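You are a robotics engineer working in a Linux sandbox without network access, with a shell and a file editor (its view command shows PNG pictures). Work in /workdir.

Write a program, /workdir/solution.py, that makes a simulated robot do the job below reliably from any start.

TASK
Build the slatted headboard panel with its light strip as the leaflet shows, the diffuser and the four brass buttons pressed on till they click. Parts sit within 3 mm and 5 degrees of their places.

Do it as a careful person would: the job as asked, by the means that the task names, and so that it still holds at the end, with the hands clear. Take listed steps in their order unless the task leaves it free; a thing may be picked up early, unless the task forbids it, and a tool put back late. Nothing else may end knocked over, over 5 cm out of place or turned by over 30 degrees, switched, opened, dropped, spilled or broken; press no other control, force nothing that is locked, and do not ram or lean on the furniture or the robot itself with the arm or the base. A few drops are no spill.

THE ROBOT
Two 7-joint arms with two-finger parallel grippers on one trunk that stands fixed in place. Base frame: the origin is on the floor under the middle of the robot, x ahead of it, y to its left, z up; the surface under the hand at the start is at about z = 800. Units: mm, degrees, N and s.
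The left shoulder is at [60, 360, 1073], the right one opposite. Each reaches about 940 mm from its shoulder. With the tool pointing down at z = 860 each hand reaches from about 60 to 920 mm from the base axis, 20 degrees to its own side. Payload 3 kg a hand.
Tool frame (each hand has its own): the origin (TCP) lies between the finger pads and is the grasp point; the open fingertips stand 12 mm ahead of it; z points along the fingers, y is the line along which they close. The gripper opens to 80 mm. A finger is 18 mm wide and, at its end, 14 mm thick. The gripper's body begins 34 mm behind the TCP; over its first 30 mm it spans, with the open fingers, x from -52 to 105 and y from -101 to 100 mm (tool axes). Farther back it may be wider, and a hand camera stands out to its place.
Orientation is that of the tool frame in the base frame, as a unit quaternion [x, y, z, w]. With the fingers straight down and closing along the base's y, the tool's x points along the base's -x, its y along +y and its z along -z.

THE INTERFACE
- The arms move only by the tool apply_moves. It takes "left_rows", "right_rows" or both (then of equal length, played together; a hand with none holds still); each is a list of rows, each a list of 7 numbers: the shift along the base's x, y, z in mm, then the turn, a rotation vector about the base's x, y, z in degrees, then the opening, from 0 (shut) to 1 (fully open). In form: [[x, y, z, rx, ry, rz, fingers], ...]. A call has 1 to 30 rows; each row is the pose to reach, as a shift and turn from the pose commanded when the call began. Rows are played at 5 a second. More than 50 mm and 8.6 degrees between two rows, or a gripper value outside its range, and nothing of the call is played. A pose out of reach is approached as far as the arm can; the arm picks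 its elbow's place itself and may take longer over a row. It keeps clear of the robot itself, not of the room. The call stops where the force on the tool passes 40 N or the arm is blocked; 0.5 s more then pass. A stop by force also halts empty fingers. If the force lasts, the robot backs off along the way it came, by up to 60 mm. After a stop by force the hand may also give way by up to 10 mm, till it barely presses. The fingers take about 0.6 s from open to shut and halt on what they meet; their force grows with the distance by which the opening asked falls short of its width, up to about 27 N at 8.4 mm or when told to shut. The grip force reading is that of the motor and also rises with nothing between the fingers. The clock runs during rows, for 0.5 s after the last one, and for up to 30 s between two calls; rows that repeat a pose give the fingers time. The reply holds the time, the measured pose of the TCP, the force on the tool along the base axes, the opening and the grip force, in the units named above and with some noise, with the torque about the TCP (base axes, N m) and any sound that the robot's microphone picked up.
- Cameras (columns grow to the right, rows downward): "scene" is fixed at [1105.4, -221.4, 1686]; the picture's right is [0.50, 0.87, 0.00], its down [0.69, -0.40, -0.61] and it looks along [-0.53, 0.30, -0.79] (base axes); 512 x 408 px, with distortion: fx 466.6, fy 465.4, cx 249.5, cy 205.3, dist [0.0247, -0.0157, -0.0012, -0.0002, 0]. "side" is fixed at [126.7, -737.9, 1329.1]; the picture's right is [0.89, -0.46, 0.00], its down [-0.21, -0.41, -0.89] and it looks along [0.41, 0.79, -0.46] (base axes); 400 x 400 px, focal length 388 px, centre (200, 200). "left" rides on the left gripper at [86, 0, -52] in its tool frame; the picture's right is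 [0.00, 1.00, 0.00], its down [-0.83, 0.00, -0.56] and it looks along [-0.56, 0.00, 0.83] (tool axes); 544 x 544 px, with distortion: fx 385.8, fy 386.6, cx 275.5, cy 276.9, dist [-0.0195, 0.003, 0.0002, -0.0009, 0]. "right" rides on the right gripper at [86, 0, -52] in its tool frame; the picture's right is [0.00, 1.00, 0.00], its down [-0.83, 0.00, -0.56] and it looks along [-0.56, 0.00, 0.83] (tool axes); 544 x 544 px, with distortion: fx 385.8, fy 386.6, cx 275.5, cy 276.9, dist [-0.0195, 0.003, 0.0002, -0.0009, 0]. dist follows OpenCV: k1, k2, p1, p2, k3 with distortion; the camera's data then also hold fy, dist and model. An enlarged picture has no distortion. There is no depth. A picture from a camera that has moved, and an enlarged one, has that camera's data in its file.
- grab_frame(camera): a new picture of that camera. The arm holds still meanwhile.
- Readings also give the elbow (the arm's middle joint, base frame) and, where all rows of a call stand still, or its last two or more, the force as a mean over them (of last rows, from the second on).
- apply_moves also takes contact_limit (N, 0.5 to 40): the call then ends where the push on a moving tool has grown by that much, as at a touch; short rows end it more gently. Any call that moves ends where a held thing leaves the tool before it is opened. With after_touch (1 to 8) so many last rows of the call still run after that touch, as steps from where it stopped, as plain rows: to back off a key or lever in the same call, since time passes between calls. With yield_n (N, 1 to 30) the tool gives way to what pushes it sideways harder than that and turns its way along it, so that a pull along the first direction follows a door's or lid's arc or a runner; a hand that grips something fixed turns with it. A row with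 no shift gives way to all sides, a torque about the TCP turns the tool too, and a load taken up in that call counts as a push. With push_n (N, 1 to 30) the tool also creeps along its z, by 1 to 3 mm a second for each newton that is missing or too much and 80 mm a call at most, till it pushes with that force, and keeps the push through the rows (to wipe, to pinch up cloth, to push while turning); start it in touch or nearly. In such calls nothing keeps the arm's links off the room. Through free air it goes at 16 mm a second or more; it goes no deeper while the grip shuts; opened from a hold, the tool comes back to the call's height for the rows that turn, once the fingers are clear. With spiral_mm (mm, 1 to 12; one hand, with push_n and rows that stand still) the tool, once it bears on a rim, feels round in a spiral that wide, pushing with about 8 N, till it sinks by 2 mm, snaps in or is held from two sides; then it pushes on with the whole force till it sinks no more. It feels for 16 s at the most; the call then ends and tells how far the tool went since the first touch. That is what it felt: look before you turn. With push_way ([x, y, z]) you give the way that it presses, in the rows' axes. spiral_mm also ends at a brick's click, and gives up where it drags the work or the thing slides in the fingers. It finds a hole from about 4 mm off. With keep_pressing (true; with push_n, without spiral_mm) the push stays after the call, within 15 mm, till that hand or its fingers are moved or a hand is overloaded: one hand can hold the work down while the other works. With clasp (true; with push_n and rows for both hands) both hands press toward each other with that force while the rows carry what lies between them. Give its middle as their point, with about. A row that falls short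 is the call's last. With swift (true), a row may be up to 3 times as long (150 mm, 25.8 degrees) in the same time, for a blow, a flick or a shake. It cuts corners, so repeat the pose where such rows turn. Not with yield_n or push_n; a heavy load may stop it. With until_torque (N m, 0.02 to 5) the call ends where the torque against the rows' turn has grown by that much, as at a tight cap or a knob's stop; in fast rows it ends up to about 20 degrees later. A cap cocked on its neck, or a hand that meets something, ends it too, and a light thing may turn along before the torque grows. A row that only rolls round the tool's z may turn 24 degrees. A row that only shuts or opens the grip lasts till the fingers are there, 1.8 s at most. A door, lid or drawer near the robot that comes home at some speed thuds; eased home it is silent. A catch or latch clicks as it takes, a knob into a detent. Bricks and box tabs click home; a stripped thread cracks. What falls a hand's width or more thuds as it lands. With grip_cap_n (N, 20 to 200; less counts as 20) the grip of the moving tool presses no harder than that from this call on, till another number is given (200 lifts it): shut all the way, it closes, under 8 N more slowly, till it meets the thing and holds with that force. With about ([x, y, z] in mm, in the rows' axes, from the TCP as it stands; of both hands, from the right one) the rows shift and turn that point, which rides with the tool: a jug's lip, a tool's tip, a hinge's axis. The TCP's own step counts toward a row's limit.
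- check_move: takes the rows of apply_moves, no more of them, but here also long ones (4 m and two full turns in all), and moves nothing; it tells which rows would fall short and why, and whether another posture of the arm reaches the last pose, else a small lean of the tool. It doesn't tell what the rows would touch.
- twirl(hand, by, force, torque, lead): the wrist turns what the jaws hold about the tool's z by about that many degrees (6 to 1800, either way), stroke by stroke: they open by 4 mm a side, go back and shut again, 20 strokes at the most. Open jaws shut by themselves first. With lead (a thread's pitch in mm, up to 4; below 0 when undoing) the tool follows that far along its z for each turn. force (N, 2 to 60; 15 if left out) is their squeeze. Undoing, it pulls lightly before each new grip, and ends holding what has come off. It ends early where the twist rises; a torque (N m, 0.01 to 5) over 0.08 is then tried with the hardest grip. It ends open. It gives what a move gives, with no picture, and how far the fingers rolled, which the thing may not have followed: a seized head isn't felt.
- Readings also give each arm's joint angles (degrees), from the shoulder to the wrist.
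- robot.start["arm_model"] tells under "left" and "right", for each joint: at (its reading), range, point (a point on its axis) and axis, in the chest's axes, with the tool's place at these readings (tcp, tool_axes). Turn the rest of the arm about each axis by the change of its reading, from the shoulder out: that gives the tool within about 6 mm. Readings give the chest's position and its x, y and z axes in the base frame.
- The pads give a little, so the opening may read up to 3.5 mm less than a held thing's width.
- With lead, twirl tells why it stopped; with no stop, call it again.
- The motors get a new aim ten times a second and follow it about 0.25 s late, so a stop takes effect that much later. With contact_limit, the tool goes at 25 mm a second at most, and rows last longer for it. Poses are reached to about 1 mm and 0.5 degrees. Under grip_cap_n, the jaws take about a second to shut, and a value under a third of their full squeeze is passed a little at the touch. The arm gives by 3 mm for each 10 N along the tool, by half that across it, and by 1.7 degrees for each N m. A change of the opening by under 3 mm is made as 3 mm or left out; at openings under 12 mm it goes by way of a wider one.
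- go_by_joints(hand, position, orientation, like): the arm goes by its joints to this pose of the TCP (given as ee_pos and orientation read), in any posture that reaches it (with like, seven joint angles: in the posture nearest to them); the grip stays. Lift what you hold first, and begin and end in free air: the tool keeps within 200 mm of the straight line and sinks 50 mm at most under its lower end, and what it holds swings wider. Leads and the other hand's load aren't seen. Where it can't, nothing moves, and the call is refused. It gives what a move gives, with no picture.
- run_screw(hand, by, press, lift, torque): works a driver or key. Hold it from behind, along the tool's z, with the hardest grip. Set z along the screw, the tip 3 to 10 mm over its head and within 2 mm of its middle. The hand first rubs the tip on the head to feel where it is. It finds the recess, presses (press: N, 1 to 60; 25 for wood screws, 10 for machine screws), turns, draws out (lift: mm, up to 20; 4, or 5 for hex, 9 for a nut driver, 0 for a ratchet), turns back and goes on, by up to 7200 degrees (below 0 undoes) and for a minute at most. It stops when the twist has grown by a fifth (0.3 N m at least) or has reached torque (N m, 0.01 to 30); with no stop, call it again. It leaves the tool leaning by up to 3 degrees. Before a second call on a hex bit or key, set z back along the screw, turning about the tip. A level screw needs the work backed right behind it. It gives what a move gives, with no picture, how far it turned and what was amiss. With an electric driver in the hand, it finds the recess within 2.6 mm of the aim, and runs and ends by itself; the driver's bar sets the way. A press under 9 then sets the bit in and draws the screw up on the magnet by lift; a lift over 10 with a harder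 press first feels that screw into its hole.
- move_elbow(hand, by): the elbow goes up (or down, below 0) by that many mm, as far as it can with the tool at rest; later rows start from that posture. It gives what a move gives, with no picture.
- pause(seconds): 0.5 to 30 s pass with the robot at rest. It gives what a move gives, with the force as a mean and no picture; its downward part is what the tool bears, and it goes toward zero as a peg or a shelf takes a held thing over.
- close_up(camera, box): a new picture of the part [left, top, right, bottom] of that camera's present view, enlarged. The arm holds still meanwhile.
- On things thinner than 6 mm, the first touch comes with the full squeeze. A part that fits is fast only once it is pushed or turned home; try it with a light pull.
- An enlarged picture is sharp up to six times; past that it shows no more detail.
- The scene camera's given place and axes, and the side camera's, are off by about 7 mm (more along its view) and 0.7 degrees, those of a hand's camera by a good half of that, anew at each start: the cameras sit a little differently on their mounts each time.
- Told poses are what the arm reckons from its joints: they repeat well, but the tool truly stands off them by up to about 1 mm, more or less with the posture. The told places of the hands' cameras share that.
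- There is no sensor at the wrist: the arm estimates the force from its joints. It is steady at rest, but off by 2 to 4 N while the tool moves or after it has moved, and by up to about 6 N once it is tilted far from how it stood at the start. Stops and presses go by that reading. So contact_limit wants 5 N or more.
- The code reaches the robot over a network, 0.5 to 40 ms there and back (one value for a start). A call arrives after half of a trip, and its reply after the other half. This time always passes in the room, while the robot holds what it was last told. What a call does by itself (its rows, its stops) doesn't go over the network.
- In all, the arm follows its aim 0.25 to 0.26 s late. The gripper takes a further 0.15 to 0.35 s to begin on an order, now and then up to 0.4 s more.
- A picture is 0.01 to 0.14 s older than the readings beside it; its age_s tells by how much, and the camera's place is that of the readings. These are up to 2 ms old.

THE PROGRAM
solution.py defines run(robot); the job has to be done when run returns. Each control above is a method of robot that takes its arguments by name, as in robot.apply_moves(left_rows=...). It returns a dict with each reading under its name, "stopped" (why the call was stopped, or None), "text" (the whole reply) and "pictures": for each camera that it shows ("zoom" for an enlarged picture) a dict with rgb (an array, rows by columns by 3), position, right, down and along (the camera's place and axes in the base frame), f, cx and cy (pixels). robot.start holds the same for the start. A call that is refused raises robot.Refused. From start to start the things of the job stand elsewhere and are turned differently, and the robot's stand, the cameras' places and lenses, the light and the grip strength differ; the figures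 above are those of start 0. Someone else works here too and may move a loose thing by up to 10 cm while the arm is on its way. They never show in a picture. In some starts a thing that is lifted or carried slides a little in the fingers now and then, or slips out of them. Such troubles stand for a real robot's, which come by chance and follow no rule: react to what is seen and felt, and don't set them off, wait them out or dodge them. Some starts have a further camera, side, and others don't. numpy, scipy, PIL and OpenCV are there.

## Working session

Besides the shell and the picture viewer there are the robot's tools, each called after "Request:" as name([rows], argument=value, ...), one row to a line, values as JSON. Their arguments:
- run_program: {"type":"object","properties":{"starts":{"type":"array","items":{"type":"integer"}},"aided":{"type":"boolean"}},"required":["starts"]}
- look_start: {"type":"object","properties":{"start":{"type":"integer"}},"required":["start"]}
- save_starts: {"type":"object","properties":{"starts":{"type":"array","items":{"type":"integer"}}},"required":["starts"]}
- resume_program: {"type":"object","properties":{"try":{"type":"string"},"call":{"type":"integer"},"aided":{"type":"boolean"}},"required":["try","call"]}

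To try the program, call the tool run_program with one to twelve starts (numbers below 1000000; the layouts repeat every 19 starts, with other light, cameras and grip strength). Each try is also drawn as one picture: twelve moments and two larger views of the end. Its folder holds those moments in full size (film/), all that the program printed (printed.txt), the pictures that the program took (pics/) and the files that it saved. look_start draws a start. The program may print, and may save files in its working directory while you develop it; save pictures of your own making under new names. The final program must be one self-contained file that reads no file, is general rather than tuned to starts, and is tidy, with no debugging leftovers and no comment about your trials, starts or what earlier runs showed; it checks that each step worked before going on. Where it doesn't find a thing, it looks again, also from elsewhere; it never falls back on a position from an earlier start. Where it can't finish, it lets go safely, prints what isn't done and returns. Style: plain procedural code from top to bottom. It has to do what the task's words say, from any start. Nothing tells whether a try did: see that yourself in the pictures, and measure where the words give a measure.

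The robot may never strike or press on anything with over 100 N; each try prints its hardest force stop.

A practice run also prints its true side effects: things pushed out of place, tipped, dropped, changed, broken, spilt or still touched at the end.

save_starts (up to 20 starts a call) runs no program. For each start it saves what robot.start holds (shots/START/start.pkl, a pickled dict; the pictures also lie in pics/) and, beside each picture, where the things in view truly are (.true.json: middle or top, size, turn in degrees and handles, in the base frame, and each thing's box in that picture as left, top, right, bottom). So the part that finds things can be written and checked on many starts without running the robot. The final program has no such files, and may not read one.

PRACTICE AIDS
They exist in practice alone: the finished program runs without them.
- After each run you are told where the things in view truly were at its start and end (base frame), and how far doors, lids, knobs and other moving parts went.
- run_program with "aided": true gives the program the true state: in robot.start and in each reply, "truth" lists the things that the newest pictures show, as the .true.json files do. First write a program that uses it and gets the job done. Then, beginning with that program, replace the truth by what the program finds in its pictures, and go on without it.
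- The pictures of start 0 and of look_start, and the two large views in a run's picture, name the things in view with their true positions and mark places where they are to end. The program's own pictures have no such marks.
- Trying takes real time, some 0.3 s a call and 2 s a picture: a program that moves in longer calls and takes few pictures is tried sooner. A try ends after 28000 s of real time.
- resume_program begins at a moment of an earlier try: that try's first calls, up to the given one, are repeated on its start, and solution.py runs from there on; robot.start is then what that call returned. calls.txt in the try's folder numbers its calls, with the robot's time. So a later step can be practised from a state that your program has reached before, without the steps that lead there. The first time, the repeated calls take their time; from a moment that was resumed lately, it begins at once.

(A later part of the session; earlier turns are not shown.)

```bash
cd /workdir; cat src/d_panel.py src/e_find.py src/f_buttons.py
```

```text
# ---------------------------------------------------------------- the panel and the cameras' mounts

def spot_panel(view, middle):
    """The panel is the dark rectangle with a bright rim. Returns its rough pose, or None."""
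    step, half = 3.0, 420
    image, _, seen = top_view(view, middle, half, step)
    light = np.log(image.mean(2) + 8)
    best_score, best_pose = 0.25, None
    for yaw in range(-90, 90, 3):
        spin = cv2.getRotationMatrix2D((half / step, half / step), -yaw, 1)
        turned, shown = (cv2.warpAffine(layer.astype(np.float32), spin, seen.shape) for layer in (light, seen))
        inner = cv2.blur(turned, (96, 66))
        rough = np.sqrt(np.maximum(cv2.blur(turned ** 2, (96, 66)) - inner ** 2, 0))
        long_rim, short_rim = cv2.blur(turned, (100, 3)), cv2.blur(turned, (3, 70))
        rims = [np.roll(long_rim, way * 37, 0) for way in (-1, 1)] + [np.roll(short_rim, way * 52, 1) for way in (-1, 1)]
        score = (0.5 * np.min(rims, 0) + 0.5 * np.mean(rims, 0) - inner - rough) * (cv2.blur(shown, (104, 74)) > 0.9)
        row, column = np.unravel_index(score.argmax(), score.shape)
        if score.max() > best_score:
            best_score = score.max()
            best_pose = shift(*middle) @ turn(z=yaw) @ shift(row * step - half, column * step - half)
    return best_pose


def calibrate(hand, views, panel):
    """Finds how the hand's camera sits on its mount, and the panel's pose as this hand reckons it."""
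    poses = [fit_pose([view], 'panel', panel, (6, 6, 4, 0.4, 0.4, 0.8)) for view in views]
    good = [support([view], 'panel', pose)[0].sum() > 60 for view, pose in zip(views, poses)]
    views, poses = ([item for item, keep in zip(items, good) if keep] for items in (views, poses))
    if len(views) < 3:
        return None
    spread = np.array([6, 6, 6, 0.6, 0.6, 0.6, 20, 20, 5, 0.02, 0.02, 3] + [0.3, 0.3, 0.3, 0.04, 0.04, 0.04] * len(views))
    values = np.zeros(len(spread))

    def relative(values, index):
        eye = views[index]['told'] @ twist(values[:6] + values[12 + 6 * index:18 + 6 * index])
        return inverse(eye) @ panel @ twist(values[6:12])

    for reach in (1.5, 1.5, 1):
        traces = [trace_edges(view, 'panel', pose, reach) for view, pose in zip(views, poses)]
        offset, weight = np.hstack([nearest_crests(trace, reach) for trace in traces])

        def misses(values):
            return np.hstack([((pixels(trace['view'], apply(relative(values, index), trace['points']))
                                - trace['spots']) * trace['normal']).sum(1) for index, trace in enumerate(traces)]) - offset

        for noise in (5, 1.5, 0.5, 0.4):
            miss = misses(values)
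            slopes = np.stack([(misses(values + 0.01 * step) - miss) / 0.01 for step in np.eye(len(values))], 1)
            trust = weight / (noise ** 2 + miss ** 2) / 2
            values -= np.linalg.solve((slopes.T * trust) @ slopes + np.diag(spread ** -2.0),
                                      slopes.T @ (trust * miss) + values / spread ** 2)
        poses = [view['eye'] @ relative(values, index) for index, view in enumerate(views)]
    STATE['mount'][hand] = twist(values[:6])
    for view in views:
        view['eye'] = view['told'] @ STATE['mount'][hand]
    STATE['dbg'] = values, miss, weight  #DBG
    return panel @ twist(values[6:12])


# ---------------------------------------------------------------- the bench as a relief map

CELL = 2.0
MAP_CORNER = np.array([-500.0, -900.0])
MAP_CELLS = (550, 900)
TALL_THINGS = 330.0  # the hands keep out of the far side of the bench, from this x on


def make_thing(kind, pose):
    return {'kind': kind, 'pose': pose, 'placed': False}


def skin(boxes, step):
    """Points all over the faces of these boxes."""
    points = []
    for low, high in boxes:
        axes = [np.linspace(a, b, int(np.ceil((b - a) / step)) + 1) for a, b in zip(low, high)]
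        points += [lattice(*[axis[[0, -1]] if i == flat else axis for i, axis in enumerate(axes)]) for flat in range(3)]
    return np.vstack(points)


def cells(points):
    index = np.rint((points[..., :2] - MAP_CORNER) / CELL).astype(int)
    return tuple(np.clip(index[..., axis], 0, MAP_CELLS[axis] - 1) for axis in (0, 1))


def relief(things):
    """The height of the highest surface in each cell."""
    heights = np.full(MAP_CELLS, TABLE_LEVEL, np.float32)
    for thing in things:
        for low, high in SHAPES[thing['kind']]['boxes']:
            corners = apply(thing['pose'], lattice(*zip(low, high)))
            for face in ((0, 1, 3, 2), (4, 5, 7, 6), (0, 1, 5, 4), (2, 3, 7, 6), (0, 2, 6, 4), (1, 3, 7, 5)):
                raise_face(heights, corners[list(face)])
    return heights


def raise_face(heights, corners):
    normal = np.cross(corners[1] - corners[0], corners[3] - corners[0])
    if abs(normal[2]) < 0.2 * length(normal):
        return
    rows, columns = cells(corners)
    window = heights[rows.min():rows.max() + 1, columns.min():columns.max() + 1]
    inside = np.zeros(window.shape, np.uint8)
    cv2.fillConvexPoly(inside, np.stack([columns - columns.min(), rows - rows.min()], 1).astype(np.int32), 1)
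    x, y = (np.indices(window.shape).T + [rows.min(), columns.min()]).T * CELL + (MAP_CORNER - corners[0, :2])[:, None, None]
    level = np.minimum(corners[0, 2] - (normal[0] * x + normal[1] * y) / normal[2], corners[:, 2].max())
    np.maximum(window, np.where(inside, level, TABLE_LEVEL), out=window)


def stance(kind, pose):
    """The part's frame rolled in quarter turns till z points up, and the part's size along those axes."""
    quarter = int(np.argmax([(pose @ turn(x=90 * count))[2, 2] for count in range(4)]))
    size = SHAPES[kind]['size']
    return pose @ turn(x=90 * quarter), size[[0, 2, 1]] if quarter % 2 else size


LEANS = lattice(range(-30, 31, 3), range(-24, 25))
LEAN_TURNS = Rotation.from_euler('xy', LEANS, degrees=True).as_matrix()


def resting_pose(heights, frame, size):
    """How a bar of this size would come to lie, with the place and heading of the frame."""
    flat = shift(*frame[:2, 3]) @ turn(z=heading(frame[:, 0]))
    sole = lattice(np.linspace(-0.49, 0.49, 41), [-0.42, 0, 0.42], [-0.5]) * size
    floor = heights[cells(apply(flat, sole))]
    if np.ptp(floor) < 0.5:
        return shift(z=floor.max() + size[2] / 2) @ flat
    soles = apply(flat, sole @ LEAN_TURNS.transpose(0, 2, 1))
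    levels = (heights[cells(soles)] - soles[..., 2]).max(1)
    best = np.argmin(levels + 0.02 * abs(LEANS).sum(1))
    return shift(z=levels[best]) @ flat @ turn(y=LEANS[best, 1]) @ turn(x=LEANS[best, 0])


# ---------------------------------------------------------------- finding the parts
# A shade is (brightness, redness, yellowness) in logarithms, relative to the work board.

SHADES = {
    'table': ((-0.1, 0.20, 0.15), (0.55, 0.04, 0.04)),
    'board': ((-0.2, 0.0, 0.0), (0.70, 0.04, 0.04)),
    'panel': ((-1.05, 0.11, 0.04), (0.20, 0.06, 0.06)),
    'batten': ((-0.68, 0.12, 0.06), (0.30, 0.05, 0.05)),
    'channel': ((-0.1, 0.12, 0.05), (0.45, 0.055, 0.055)),
    'strip': ((0.55, 0.08, 0.10), (0.25, 0.12, 0.30)),
    'diffuser': ((0.62, 0.04, 0.02), (0.25, 0.07, 0.07)),
    'oak slat': ((-0.1, 0.34, 0.46), (0.45, 0.08, 0.10)),
    'walnut slat': ((-0.55, 0.29, 0.15), (0.35, 0.09, 0.08)),
    'rail': ((-0.1, 0.34, 0.46), (0.45, 0.08, 0.10)),
}
BAR_FAMILIES = (('rail', 'batten'), ('oak slat', 'walnut slat', 'channel', 'diffuser'), ('strip',))


def colours_at(views, points, others=()):
    """The colours of the points, once for each view that shows them."""
    return [sample(view['image'], project(view, points)[None])[0][in_sight(view, points, others)] for view in views]


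def board_colour(views):
    return np.median(np.vstack(colours_at(views, lattice([-122, -128, -134], range(-100, 101, 10), [BOARD_LEVEL]))), 0)


def shade_of(view, colours):
    red, green, blue = np.moveaxis(np.log((np.maximum(colours, 0) + 3) / (STATE['tint'][view['hand']] + 3)), -1, 0)
    return np.stack([(red + green + blue) / 3, red - green, green - blue], -1)


def likeness(shades, name):
    mean, spread = SHADES[name]
    return (1 / (1 + (((shades - mean) / spread) ** 2).sum(-1) ** 2 / 16)).astype(np.float32)


def off_board(points):
    return (abs(points[..., :2] - [-40, 0]) - [170, 450]).max(-1)


def foreground(view, middle, half, others):
    """How unlike the bare floor each point around the middle looks, the points, and which are in sight."""
    image, points, seen = top_view(view, (*middle[:2], 0), half, CELL, others)
    shades = shade_of(view, cv2.blur(image, (2, 2)))
    on_board = off_board(ground_point(view, points, BOARD_LEVEL))
    on_panel = (abs(points[..., :2]) - [105, 150]).max(-1)
    bare = np.max([likeness(shades, 'table') * (on_board > -5), likeness(shades, 'board') * (on_board < 5),
                   likeness(shades, 'panel') * (on_panel < 5)], 0)
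    on_bench = (points[..., 0] > -235) & (points[..., 0] < TALL_THINGS) & (abs(points[..., 1]) < 620)
    return ((1 - bare) * seen * on_bench).astype(np.float32), points, seen


def spot_bars(view, odd, points, size, heights):
    """Rough poses of the patches of this size in a foreground map."""
    centre, long, wide = (len(odd) - 1) / 2, int(size[0] / CELL), int(size[1] / CELL)
    best, best_yaw = np.zeros(odd.shape), np.zeros(odd.shape)
    for yaw in np.arange(0, 180, 480 / size[0]):
        spin = cv2.getRotationMatrix2D((centre, centre), -yaw, 1)
        turned = cv2.warpAffine(odd, spin, odd.shape)
        inner, flank, cap = (cv2.blur(turned, kernel) for kernel in ((wide, long), (3, long), (wide, 6)))
        flanks = np.roll(flank, wide // 2 + 7, 1) + np.roll(flank, -wide // 2 - 7, 1)
        caps = np.roll(cap, long // 2 + 7, 0) + np.roll(cap, -long // 2 - 7, 0)
        score = cv2.warpAffine(inner - 0.3 * flanks - 0.2 * caps, spin, odd.shape, flags=cv2.WARP_INVERSE_MAP | 1)
        best_yaw[score > best] = yaw
        best = np.maximum(best, score)
    poses, tips = [], [(-size[0] / 2, 0, 0), (size[0] / 2, 0, 0)]
    while best.max() > 0.35 and len(poses) < 12:
        peak = np.unravel_index(best.argmax(), best.shape)
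        flat = shift(*points[peak]) @ turn(z=best_yaw[peak])
        local = abs(apply(inverse(flat), points))
        best[(local[..., 0] < 0.6 * size[0]) & (local[..., 1] < 0.5 * size[1] + 8)] = 0
        ends = apply(flat, tips)
        for _ in range(3):
            pose = resting_pose(heights, shift(*ends.mean(0)) @ turn(z=heading(ends[1] - ends[0])), size)
            ends = ground_point(view, ends, apply(pose, tips)[:, 2:])
        poses.append(pose)
    return poses


def colour_match(views, kind, pose, others=()):
    """How well (0 to 1) the upper face has this kind's colour."""
    frame, size = stance(kind, pose)
    points = apply(frame, lattice(np.linspace(-0.46, 0.46, 25), [-0.15, 0.15], [0.5]) * size)
    match = np.hstack([likeness(shade_of(view, colours), kind) for view, colours in zip(views, colours_at(views, points, others))])
    return match.mean() if len(match) > 5 else 0.0


def fit_resting(views, kind, pose, heights, others=()):
    """Fits a bar that lies on the side that it lies on in this pose: across, lengthwise, then all over."""
    for give in ((0, 3.5, 0, 0, 0, 2), (12, 0, 0, 0, 0, 0), (1, 1.2, 0.5, 0.5, 0.2, 0.6)):
        frame, size = stance(kind, pose)
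        pose = resting_pose(heights, frame, size) @ inverse(frame) @ pose
        frame = stance(kind, pose)[0]
        if tilt_of(frame) > 0.5 and give[1]:
            give = np.add(give, (0, 0, 1, 3, 0.7, 0))
        spread = abs(np.kron(np.eye(2), (inverse(pose) @ frame)[:3, :3])) @ give
        pose = search_pose(views, kind, pose, spread, others)
    return polish_pose(views, kind, pose, spread, others)


def fit_bar(views, kind, rough, heights, others=()):
    """Tries the bar on each of its sides, and free of the floor where that fits poorly."""
    frame = stance(kind, rough)[0]
    best, best_merit = rough, 0.0
    for roll in (0, 90, -90, 180, 0):
        for yaw in (0, 180) if kind == 'rail' else (0,):
            pose = fit_resting(views, kind, frame @ turn(z=yaw) @ turn(x=roll), heights, others)
            merit = clarity(views, kind, pose, others) - 0.03 * (roll != 0) - 0.03 * (roll == 180)
            if merit > best_merit:
                best, best_merit = pose, merit
        if not 0.25 < best_merit < 0.82:
            return best
        frame = stance(kind, best)[0]
    if best_merit < 0.62:
        pose = fit_pose(views, kind, best, (4, 4, 4, 8, 3, 2), others)
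        if clarity(views, kind, pose, others) > best_merit + 0.18:
            return pose
    return best


def overlap(a, b):
    """The share of a's axis that runs through b."""
    axis = apply(inverse(b['pose']) @ a['pose'], lattice(np.linspace(-0.45, 0.45, 15), [0], [0]) * SHAPES[a['kind']]['size'])
    return (abs(axis) < SHAPES[b['kind']]['size'] / 2 + [0, 4, 2]).all(1).mean()


def find_bars(views, kinds, middle, half, known=()):
    """The bars of these kinds that the views show around the middle, apart from the known things."""
    heights, others, guesses = relief([*STATE['fixed'], *known]), [*STATE['leaflet'], *known], []
    for view in views:
        odd, points, _ = foreground(view, middle, half, others)
        for family in BAR_FAMILIES:
            wanted = [kind for kind in family if kind in kinds]
            for pose in spot_bars(view, odd, points, SHAPES[wanted[-1]]['size'], heights) if wanted else ():
                for guess in (make_thing(kind, pose) for kind in wanted):
                    explained = any(other['clarity'] > 0.8 and overlap(guess, other) > 0.6 for other in guesses)
                    if not explained and colour_match([view], guess['kind'], pose) > 0.4:
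                        guess['pose'] = fit_bar(views, guess['kind'], pose, heights, others)
                        guess['colour'] = colour_match(views, guess['kind'], guess['pose'], others)
                        guess['clarity'] = clarity(views, guess['kind'], guess['pose'], others) * min(guess['colour'] + 0.3, 1)
                        guesses.append(guess)
    STATE['dbg'] = guesses  #DBG
    found = []
    for guess in sorted(guesses, key=lambda guess: -guess['clarity'] - 0.2 * guess['colour']):
        if guess['clarity'] > 0.45 and guess['colour'] > 0.5 and not any(overlap(guess, other) > 0.3 for other in [*found, *known]):
            found.append(guess)
    return found


def brass(shades):
    return (np.clip((shades[..., 2] - 0.45) / 0.2, 0, 1) * (shades[..., 1] > 0.1)).astype(np.float32)


def brass_view(view):
    """The view with its colours weighed so that brass stands out and its glints don't."""
    image = (shade_of(view, view['image']) * [20, 30, 100]).astype(np.float32)
    return {**view, 'image': image, 'faint': 3 + 2 * np.median(length(np.diff(image, axis=1)))}


def spot_buttons(view, middle, half, others):
    """Points on the lines of sight to round, brass-coloured patches."""
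    image, points, seen = top_view(view, (*middle[:2], BOARD_LEVEL), half, 1.0, others)
    match = brass(shade_of(view, image)) * seen
    radius = length(lattice(*[range(-18, 19)] * 2)).reshape(37, 37)
    disc, ring = radius < 8.5, (radius > 14) & (radius < 18)
    score = cv2.filter2D(match, -1, (disc / disc.sum() - ring / ring.sum()).astype(np.float32))
    spots = []
    while score.max() > 0.4 and len(spots) < 8:
        spots.append(points[np.unravel_index(score.argmax(), score.shape)])
        score[length(points - spots[-1]) < 15] = 0
    return spots


def fit_button(views, place, others=()):
    """Tries the button standing, lying, leaning and upside down. Returns the best pose."""
    leans = [(0, 0), (180, 0)] + [(lean, yaw) for lean in (45, 90, 135) for yaw in range(0, 360, 45)]
    best, best_merit = shift(*place), -np.inf
    for lean, yaw in leans:
        pose = shift(*place) @ turn(z=yaw) @ turn(y=lean)
        pose = search_pose(views, 'button', pose, (2, 2, 2, 0, 0, 0), others)
        give = 1 if lean % 180 == 0 else 15
        pose = polish_pose(views, 'button', pose, (2, 2, 2, give, give, 0), others, (3, 2, 1.2, 0.8))
        merit = (support(views, 'button', pose, others)[0] - 0.55).sum() + 2 * (lean == 0)
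        if merit > best_merit:
            best, best_merit = pose, merit
    return best


def find_buttons(views, middle, half, known=()):
    """The buttons that the views show around the middle, apart from the known things."""
    heights, others = relief([*STATE['fixed'], *known]), [*STATE['leaflet'], *known]
    tinted, found = [brass_view(view) for view in views], []
    for view in views:
        for spot in spot_buttons(view, middle, half, others):
            for _ in range(2):
                spot = ground_point(view, spot, heights[cells(spot)] + 8)
            if any(length(spot - other['pose'][:3, 3]) < 10 for other in found):
                continue
            button = make_thing('button', fit_button(tinted, spot, others))
            values = support(tinted, 'button', button['pose'], others)[0]
            button['clarity'] = values.sum() / (len(values) + 3)
            core = button['pose'][:3, 3] + lattice(*[(-4, 0, 4)] * 3)
            shades = np.vstack([shade_of(view, colours) for view, colours in zip(views, colours_at(views, core, others))])
            button['colour'] = brass(shades).sum() / (len(shades) + 1)
            if button['clarity'] > 0.5 and button['colour'] > 0.6 and all(apart(button['pose'], other['pose'])[0] > 10 for other in found):
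                found.append(button)
    return found
```

```bash
cd /workdir; cat src/g_arm.py src/h_survey.py
```

```text
# ---------------------------------------------------------------- moving the arms

DOWN = turn(y=180)
CAMERA_PLACE = np.array([86.0, 0.0, -52.0])
CAMERA_ANGLE = 34.2
FINGER_POINTS = skin(finger_boxes(0)[:3], 3)
BODY_POINTS = np.vstack([
    skin([box(-21, 21, -101, 101, -46, -34), box(-52, -28, -18, 18, -60, -46), box(70, 106, -16, 16, -66, -42)], 7),
    skin([box(-32, 32, -103, 103, -110, -56), box(0, 110, -16, 16, -95, -66), box(-55, 55, -55, 55, -290, -120)], 16)])


def reading(hand, name):
    return STATE['reply'][f'{hand}_{name}']


def tool_pose(hand):
    pose = shift(*reading(hand, 'ee_pos'))
    pose[:3, :3] = Rotation.from_quat(reading(hand, 'orientation')).as_matrix()
    return STATE['frame'][hand] @ pose


def in_base(hand, pose):
    return inverse(STATE['frame'][hand]) @ pose


def from_shoulder(hand, point):
    return point - apply(STATE['frame'][hand], [60, 360 * SIDE[hand], 1073])


def lean_and_yaw(hand, tool):
    """The tool's lean from straight down, its yaw as the wrist has to take it, and the wrist's middle yaw."""
    axis = np.cross([0, 0, -1], tool[:3, 2])
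    lean = axis / max(length(axis), 1e-9) * np.degrees(np.arctan2(length(axis), -tool[2, 2]))
    middle = heading(from_shoulder(hand, tool[:3, 3] - 207 * tool[:3, 2])) - 45 * SIDE[hand]
    yaw = heading((turn(*-lean) @ tool @ DOWN)[:, 0])
    return lean, middle + (yaw - middle + 180) % 360 - 180, middle


def reach(hand, tool):
    """Roughly by how many mm the pose lies inside what the arm reaches with its elbow up."""
    approach = tool[:3, 2]
    forearm = flange = from_shoulder(hand, tool[:3, 3] - 207 * approach)
    for _ in range(3):
        outward = forearm - (forearm @ approach) * approach
        wrist = flange - 88 * outward / length(outward)
        span = length(wrist)
        up = np.array([0, 0, 1]) - wrist[2] * wrist / span ** 2
        bend = np.arccos(np.clip((span ** 2 + 393 ** 2 - 327 ** 2) / (2 * span * 393), -1, 1)) + np.radians(12)
        forearm = np.cos(bend) * wrist / span - np.sin(bend) * up / length(up)
    _, yaw, middle = lean_and_yaw(hand, tool)
    return min(span - 213, 715 - span, 3 * (160 - abs(yaw - middle)), 3 * np.degrees(np.arccos(forearm @ approach)))


def between(hand, start, waypoints, step=45.0):
    """The poses of the rows that lead through these waypoints."""
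    poses = []
    for goal in waypoints:
        (lean_a, yaw_a, _), (lean_b, yaw_b, _) = lean_and_yaw(hand, start), lean_and_yaw(hand, goal)
        swing = abs(yaw_b - yaw_a) + length(lean_b - lean_a)
        count = int(np.ceil(max(apart(start, goal)[0] / step, swing / 8, 0.01)))
        for share in np.arange(1, count + 1) / count:
            poses.append(shift(*(start + share * (goal - start))[:3, 3]) @ turn(*(lean_a + share * (lean_b - lean_a)))
                         @ turn(z=yaw_a + share * (yaw_b - yaw_a)) @ DOWN)
        start = goal
    return poses


def play(hand, poses, **options):
    """Sends one call of rows, and notes the clicks heard."""
    start = in_base(hand, STATE['aim'][hand])
    rows = [[*(pose - start)[:3, 3], *turn_vector(pose @ inverse(start)), STATE['opening'][hand] / 80]
            for pose in (in_base(hand, pose) for pose in poses)]
    STATE['reply'] = STATE['robot'].apply_moves(**{f'{hand}_rows': np.array(rows).tolist()}, **options)
    STATE['aim'][hand] = poses[-1]
    STATE['clicks'] += 'click' in STATE['reply']['text'].lower()
    dbg_reply(hand, options)  #DBG


def move(hand, waypoints, step=45.0, **options):
    """Moves along straight lines. Returns whether the hand got to the end."""
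    poses = between(hand, STATE['aim'][hand], waypoints, step)
    poses.append(poses[-1])
    for first in range(0, len(poses), 30):
        play(hand, poses[first:first + 30], **options)
        aim, stopped = STATE['aim'][hand], STATE['reply']['stopped']
        if not stopped and not options and max(apart(tool_pose(hand), aim)) > 1.2:
            play(hand, [aim] * 3)
        distance, angle = apart(tool_pose(hand), aim)
        if stopped or distance > 4 or angle > 3:
            if not options: dbg('SHORT', hand, aim[:3, 3].round(), distance, angle, stopped, reading(hand, 'joint angles'), reach(hand, aim))  #DBG
            STATE['aim'][hand] = tool_pose(hand)
            return False
        if not options:
            miss = inverse(aim) @ tool_pose(hand)
            STATE['aim'][hand] = aim @ twist((1 if distance > 1.5 else 0.4) * np.r_[miss[:3, 3], turn_vector(miss)])
    return True


def set_fingers(hand, opening):
    STATE['opening'][hand] = opening
    play(hand, [STATE['aim'][hand]] * 2)


def obstacles(without=()):
    """Relief maps of everything on the bench: one for the fingers, and a wider one for the rest of the hand."""
    parts = [part for part in STATE['parts'] if not any(part is other for other in without)]
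    heights = np.maximum(relief(STATE['fixed'] + STATE['leaflet'] + parts), STATE['clutter'])
    return cv2.dilate(heights, np.ones((3, 3))), cv2.dilate(heights, np.ones((7, 7)))


def clearance(maps, tool, gap, load=()):
    """How far the fingers, the hand and the points of its load stay above the bench."""
    finger = FINGER_POINTS + [0, gap / 2, 0]
    groups = [(np.vstack([finger, finger * [1, -1, 1]]), maps[0]), (np.vstack([BODY_POINTS, *load]), maps[1])]
    placed = [(apply(tool, points), heights) for points, heights in groups]
    return min((points[:, 2] - heights[cells(points)]).min() for points, heights in placed)


def raised(pose, level):
    return shift(z=max(level - pose[2, 3], 0)) @ pose


def travel(hand, goal, part=None):
    """Takes the hand, and the part in it, to the goal on the lowest way that is clear and in reach."""
    start, maps, gap = STATE['aim'][hand], obstacles([part]), max(STATE['opening'][hand], reading(hand, 'finger_gap'))
    load = [apply(part['hold'], skin(SHAPES[part['kind']]['boxes'], 8))] if part else []
    wanted = min(18, clearance(maps, start, gap, load) - 1, clearance(maps, goal, gap, load) - 1)
    best, best_fault = None, np.inf
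    for detour in (0, -90, 70, -180):
        for level in (-100, 70, 100, 140, 200, 260, 330):
            a, b = raised(start, level), raised(goal, level)
            straight = between(hand, a, [b], 20)
            ways = [a, shift(x=detour) @ straight[len(straight) // 2], b, goal] if detour else [a, b, goal]
            ways = [way for way, last in zip(ways, [start] + ways) if way is goal or max(apart(way, last)) > 1e-3]
            poses = between(hand, start, ways, 20)
            fault = max(0, *(3 - reach(hand, pose) for pose in poses))
            if fault < best_fault:
                fault += 10 * max(0, *(wanted - clearance(maps, pose, gap, load) for pose in poses))
            if fault < best_fault:
                best, best_fault = ways, fault
            if fault == 0:
                return move(hand, best)
    dbg('POOR ROUTE', hand, best_fault, start[:3, 3].round(), goal[:3, 3].round())  #DBG
    return best_fault < 10 * wanted and move(hand, best)


def park(hand):
    """Takes the hand out of the way, to its own side."""
    goal = STATE['frame'][hand] @ shift(330, 640 * SIDE[hand], 1180) @ turn(z=20 * SIDE[hand]) @ DOWN
    if apart(STATE['aim'][hand], goal)[0] > 20 and not travel(hand, goal):
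        move(hand, [raised(STATE['aim'][hand], goal[2, 3]), goal])


def take_turn(hand):
    """Only one hand works over the bench at a time."""
    park(other_hand(hand))
    STATE['hand'] = hand


def other_hand(hand):
    return HANDS[hand == HANDS[0]]


# ---------------------------------------------------------------- looking

def snap(hand):
    STATE['reply'] = {**STATE['reply'], **STATE['robot'].grab_frame(camera=hand)}
    return make_view(hand, STATE['reply']['pictures'][hand], tool_pose(hand), reading(hand, 'finger_gap'))


def view_pose(point, distance, yaw, tilt):
    """The tool's pose for a look at the point, which then lies a little above the picture's middle."""
    attitude = turn(z=yaw) @ turn(y=CAMERA_ANGLE - tilt - 6) @ DOWN
    sight = apply(turn(z=yaw) @ turn(y=-tilt), [0, 0, -1])
    return shift(*(point - distance * sight - apply(attitude, CAMERA_PLACE))) @ attitude


def find_viewpoint(hand, point, distance, yaw, tilt, maps):
    """The pose nearest to the wanted look that is clear, in reach and not screened by the leaflet."""
    changes = lattice((0, 40, 90), (0, -20, 20, -40, 40, -70, 70), (0, -10, 10, -20, 20, -32))
    for farther, swing, nod in changes[np.argsort(abs(changes) @ [0.3, 0.7, 1], kind='stable')]:
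        tool = view_pose(point, distance + farther, yaw + swing, tilt + nod)
        screened = any(behind(np.array([point]), apply(tool, CAMERA_PLACE), card['pose'], SHAPES['leaflet']['boxes'], 4)[0]
                       for card in STATE['leaflet'])
        if not screened and reach(hand, tool) > 25 and clearance(maps, tool, 80) > 25:
            return tool
    return None


def look(hand, point, looks):
    """Pictures of the point; each look is (distance, swing from the arm's own direction, tilt)."""
    take_turn(hand)
    STATE['opening'][hand] = 80
    views, maps, point = [], obstacles(), np.array(point, float)
    goals = [find_viewpoint(hand, point, distance, heading(from_shoulder(hand, point)) + swing, tilt, maps)
             for distance, swing, tilt in looks]
    goals = [goal for goal in goals if goal is not None]
    while goals:
        yaw = lean_and_yaw(hand, STATE['aim'][hand])[1]
        if travel(hand, goals.pop(int(np.argmin([abs(lean_and_yaw(hand, goal)[1] - yaw) for goal in goals])))):
            views.append(snap(hand))
    return views


def looking_hand(point):
    """The hand that is at work, unless the point lies much better for the other one."""
    spans = {hand: length(from_shoulder(hand, point)[:2]) for hand in HANDS}
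    hand = STATE['hand']
    return hand if spans[hand] < max(800, spans[other_hand(hand)]) else other_hand(hand)


# ---------------------------------------------------------------- getting to know the bench

WANTED = {'batten': 2, 'channel': 1, 'strip': 1, 'diffuser': 1, 'oak slat': 4, 'walnut slat': 2, 'rail': 2, 'button': 4}
ZONES = ((20, 350), (10, -340), (-90, 0))
FAR_ZONES = ((-110, 470), (170, 430), (-110, -480), (140, -450), (90, 120), (90, -120), (-130, 200), (-130, -200))


def change_frame(hand, panel):
    """From now on this hand's poses are given in the frame of the panel."""
    STATE['frame'][hand] = inverse(panel) @ STATE['frame'][hand]
    STATE['aim'][hand] = inverse(panel) @ STATE['aim'][hand]


def find_panel():
    """Looks for the panel from high above. Returns the view that shows it, or None."""
    for hand, y in (('left', 80), ('right', -80), ('left', 300), ('right', -300)):
        take_turn(hand)
        middle = np.array([530, y, 800 - TABLE_LEVEL])
        move(hand, [view_pose(middle, 500, 0, 8)])
        view = snap(hand)
        panel = spot_panel(view, middle)
        if panel is not None:
            panel = fit_pose([view], 'panel', panel, (4, 4, 0, 0, 0, 2))
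            if clarity([view], 'panel', panel) > 0.4:
                for each in HANDS:
                    change_frame(each, panel)
                return {**view, **{key: inverse(panel) @ view[key] for key in ('told', 'eye', 'tool')}}
    return None


def find_leaflet(views):
    pose = search_pose(views, 'leaflet', shift(158, 0, TABLE_LEVEL), (15, 20, 0, 0, 0, 3))
    STATE['leaflet'] = [make_thing('leaflet', fit_pose(views, 'leaflet', pose, (4, 6, 0, 0, 0, 1)))]
    dbg('leaflet', STATE['leaflet'][0]['pose'][:2, 3], heading(STATE['leaflet'][0]['pose'][:, 0]))  #DBG


def calibrate_hand(hand):
    for distance in (330, 370):
        views = look(hand, (0, 0, 0), [(distance, -65, 25), (distance, 0, 38), (distance, 65, 25)])
        across = np.cross([0, 0, 1], from_shoulder(hand, np.zeros(3)))
        for way in (-90, 90):
            views += look(hand, way * across / length(across), [(distance + 60, 0, 5)])
        panel = calibrate(hand, views, np.eye(4))
        if panel is not None:
            dbg('calibrated', hand, len(views), STATE['dbg'][0][:12], np.median(abs(STATE['dbg'][1])))  #DBG
            STATE['tint'][hand] = board_colour([{**view, **{key: inverse(panel) @ view[key] for key in ('eye', 'tool')}} for view in views])
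            change_frame(hand, panel)
            return True
    return False


def note_clutter(views, middle, half):
    """Whatever else lies beside the board counts as an obstacle, about as high as it is wide."""
    maps = [foreground(view, middle, half, STATE['leaflet'] + STATE['parts']) for view in views]
    points, seen = maps[0][1], np.sum([seen for _, _, seen in maps], 0)
    odd = (np.sum([odd > 0.7 for odd, _, _ in maps], 0) >= np.maximum(seen, 1)) & (off_board(points) > 4)
    odd = cv2.morphologyEx(odd.astype(np.uint8), cv2.MORPH_OPEN, np.ones((6, 6)))
    odd = cv2.morphologyEx(odd, cv2.MORPH_CLOSE, np.ones((6, 6)))
    count, labels = cv2.connectedComponents(odd)
    radius = cv2.distanceTransform(odd, cv2.DIST_L2, 3) * CELL
    for label in range(1, count):
        STATE['clutter'][cells(points[labels == label])] = TABLE_LEVEL + min(2.4 * radius[labels == label].max(), 90)


def note_part(part):
    """Adds a part to those known; of each kind only the likeliest are kept."""
    size = SHAPES[part['kind']]['size'] / 2 + 16
    around = apply(part['pose'], lattice(*[np.arange(-half, half, 1.3) for half in size[:2]], [0]))
    STATE['clutter'][cells(around[around[:, 0] < TALL_THINGS])] = TABLE_LEVEL
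    STATE['parts'].append(part)
    same = sorted(parts_of(part['kind']), key=lambda other: -other['clarity'] - other['placed'])
    for extra in same[WANTED[part['kind']]:]:
        forget(extra)


def forget(part):
    STATE['parts'] = [other for other in STATE['parts'] if other is not part]


def parts_of(kind):
    return [part for part in STATE['parts'] if part['kind'] == kind]


def find_parts(views, kinds, middle, half, known):
    bars = find_bars(views, kinds, middle, half, known)
    return bars + (find_buttons(views, middle, half, [*known, *bars]) if 'button' in kinds else [])


def scan(middle, kinds, distance=450):
    """Looks over a zone of the bench and notes the parts of these kinds. Returns the views."""
    middle = np.array([*middle, BOARD_LEVEL], float)
    hand = min(HANDS, key=lambda hand: length(from_shoulder(hand, middle)) - 150 * (hand == STATE['hand']))
    views = look(hand, middle, [(distance, -35, 16), (distance, 35, 16)])
    sure = [part for part in STATE['parts'] if part['placed'] or part['clarity'] > 0.7 or part['kind'] not in kinds]
    for part in find_parts(views, kinds, middle, 0.62 * distance, sure):
        rivals = [other for other in STATE['parts'] if overlap(part, other) > 0.3]
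        if all(other['clarity'] < part['clarity'] for other in rivals):
            for other in rivals:
                forget(other)
            note_part(part)
    dbg_parts('scan')  #DBG
    return views


def survey():
    """Finds the panel, calibrates both hands on it and takes stock of the parts. Returns whether that worked."""
    for hand in HANDS:
        move(hand, [raised(STATE['aim'][hand], 1200)])
    view = find_panel()
    if view is None:
        return False
    STATE['fixed'] = [make_thing('panel', np.eye(4)), make_thing('jig', np.eye(4))]
    STATE['clutter'][int((TALL_THINGS - MAP_CORNER[0]) / CELL):] = 250
    find_leaflet([view])
    for hand, zone in zip(HANDS, ZONES):
        if not calibrate_hand(hand):
            return False
        views = scan(zone, WANTED)
        if views:
            note_clutter(views, np.add(zone, (80, 0)), 260)
    find_leaflet(scan(ZONES[2], WANTED))
    return True


def inspect(part):
    """Takes a close look at a loose part and renews what is known of it. Returns whether it is still about there."""
    kind, place = part['kind'], part['pose'][:3, 3]
    size = SHAPES[kind]['size'][0]
    distance = max(1.15 * size + 60, 170)
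    for _ in range(2):
        views = look(looking_hand(place), place, [(distance, -35, 26), (distance, 35, 26)])
        others = [other for other in STATE['parts'] if other is not part and (other['placed'] or other['kind'] != kind)]
        found = find_parts(views, [kind], place, size / 2 + 100, others)
        if not found:
            break
        nearest = min(found, key=lambda other: length(other['pose'][:3, 3] - place) - 150 * other['clarity'])
        for other in STATE['parts']:
            if other is not part and other['kind'] == kind and overlap(nearest, other) > 0.5:
                forget(other)
        part.update(nearest)
        forget(part)
        note_part(part)
        dbg_part('inspect', part)  #DBG
        if len(views) == 2 and length(part['pose'][:3, 3] - place) < 40:
            return True
        place = part['pose'][:3, 3]
    if not found:
        forget(part)
    return bool(found)


def locate(kind, seat):
    """A loose part of this kind, freshly measured. Searches the whole bench where none is known."""
    zones = [(zone, 450) for zone in ZONES] + [(zone, 320) for zone in FAR_ZONES]
    if kind in STATE['last seen']:
        zones.insert(0, (STATE['last seen'][kind], 320))
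    for zone in [None] + zones:
        if zone:
            scan(zone[0], [kind], zone[1])
        loose = [part for part in parts_of(kind) if not part['placed']]
        for part in sorted(loose, key=lambda part: awkwardness(part, seat)):
            STATE['last seen'][kind] = part['pose'][:2, 3]
            if inspect(part):
                return part
    return None


def awkwardness(part, seat):
    """Parts that lie on the panel or are doubtful come last or first as they should."""
    place = part['pose'][:3, 3]
    on_panel = (abs(place[:2]) < [125, 170]).all()
    return length(place - seat[:3, 3]) - 2000 * on_panel + 1000 * (part['clarity'] < 0.6) + 300 * part.get('failures', 0)
```

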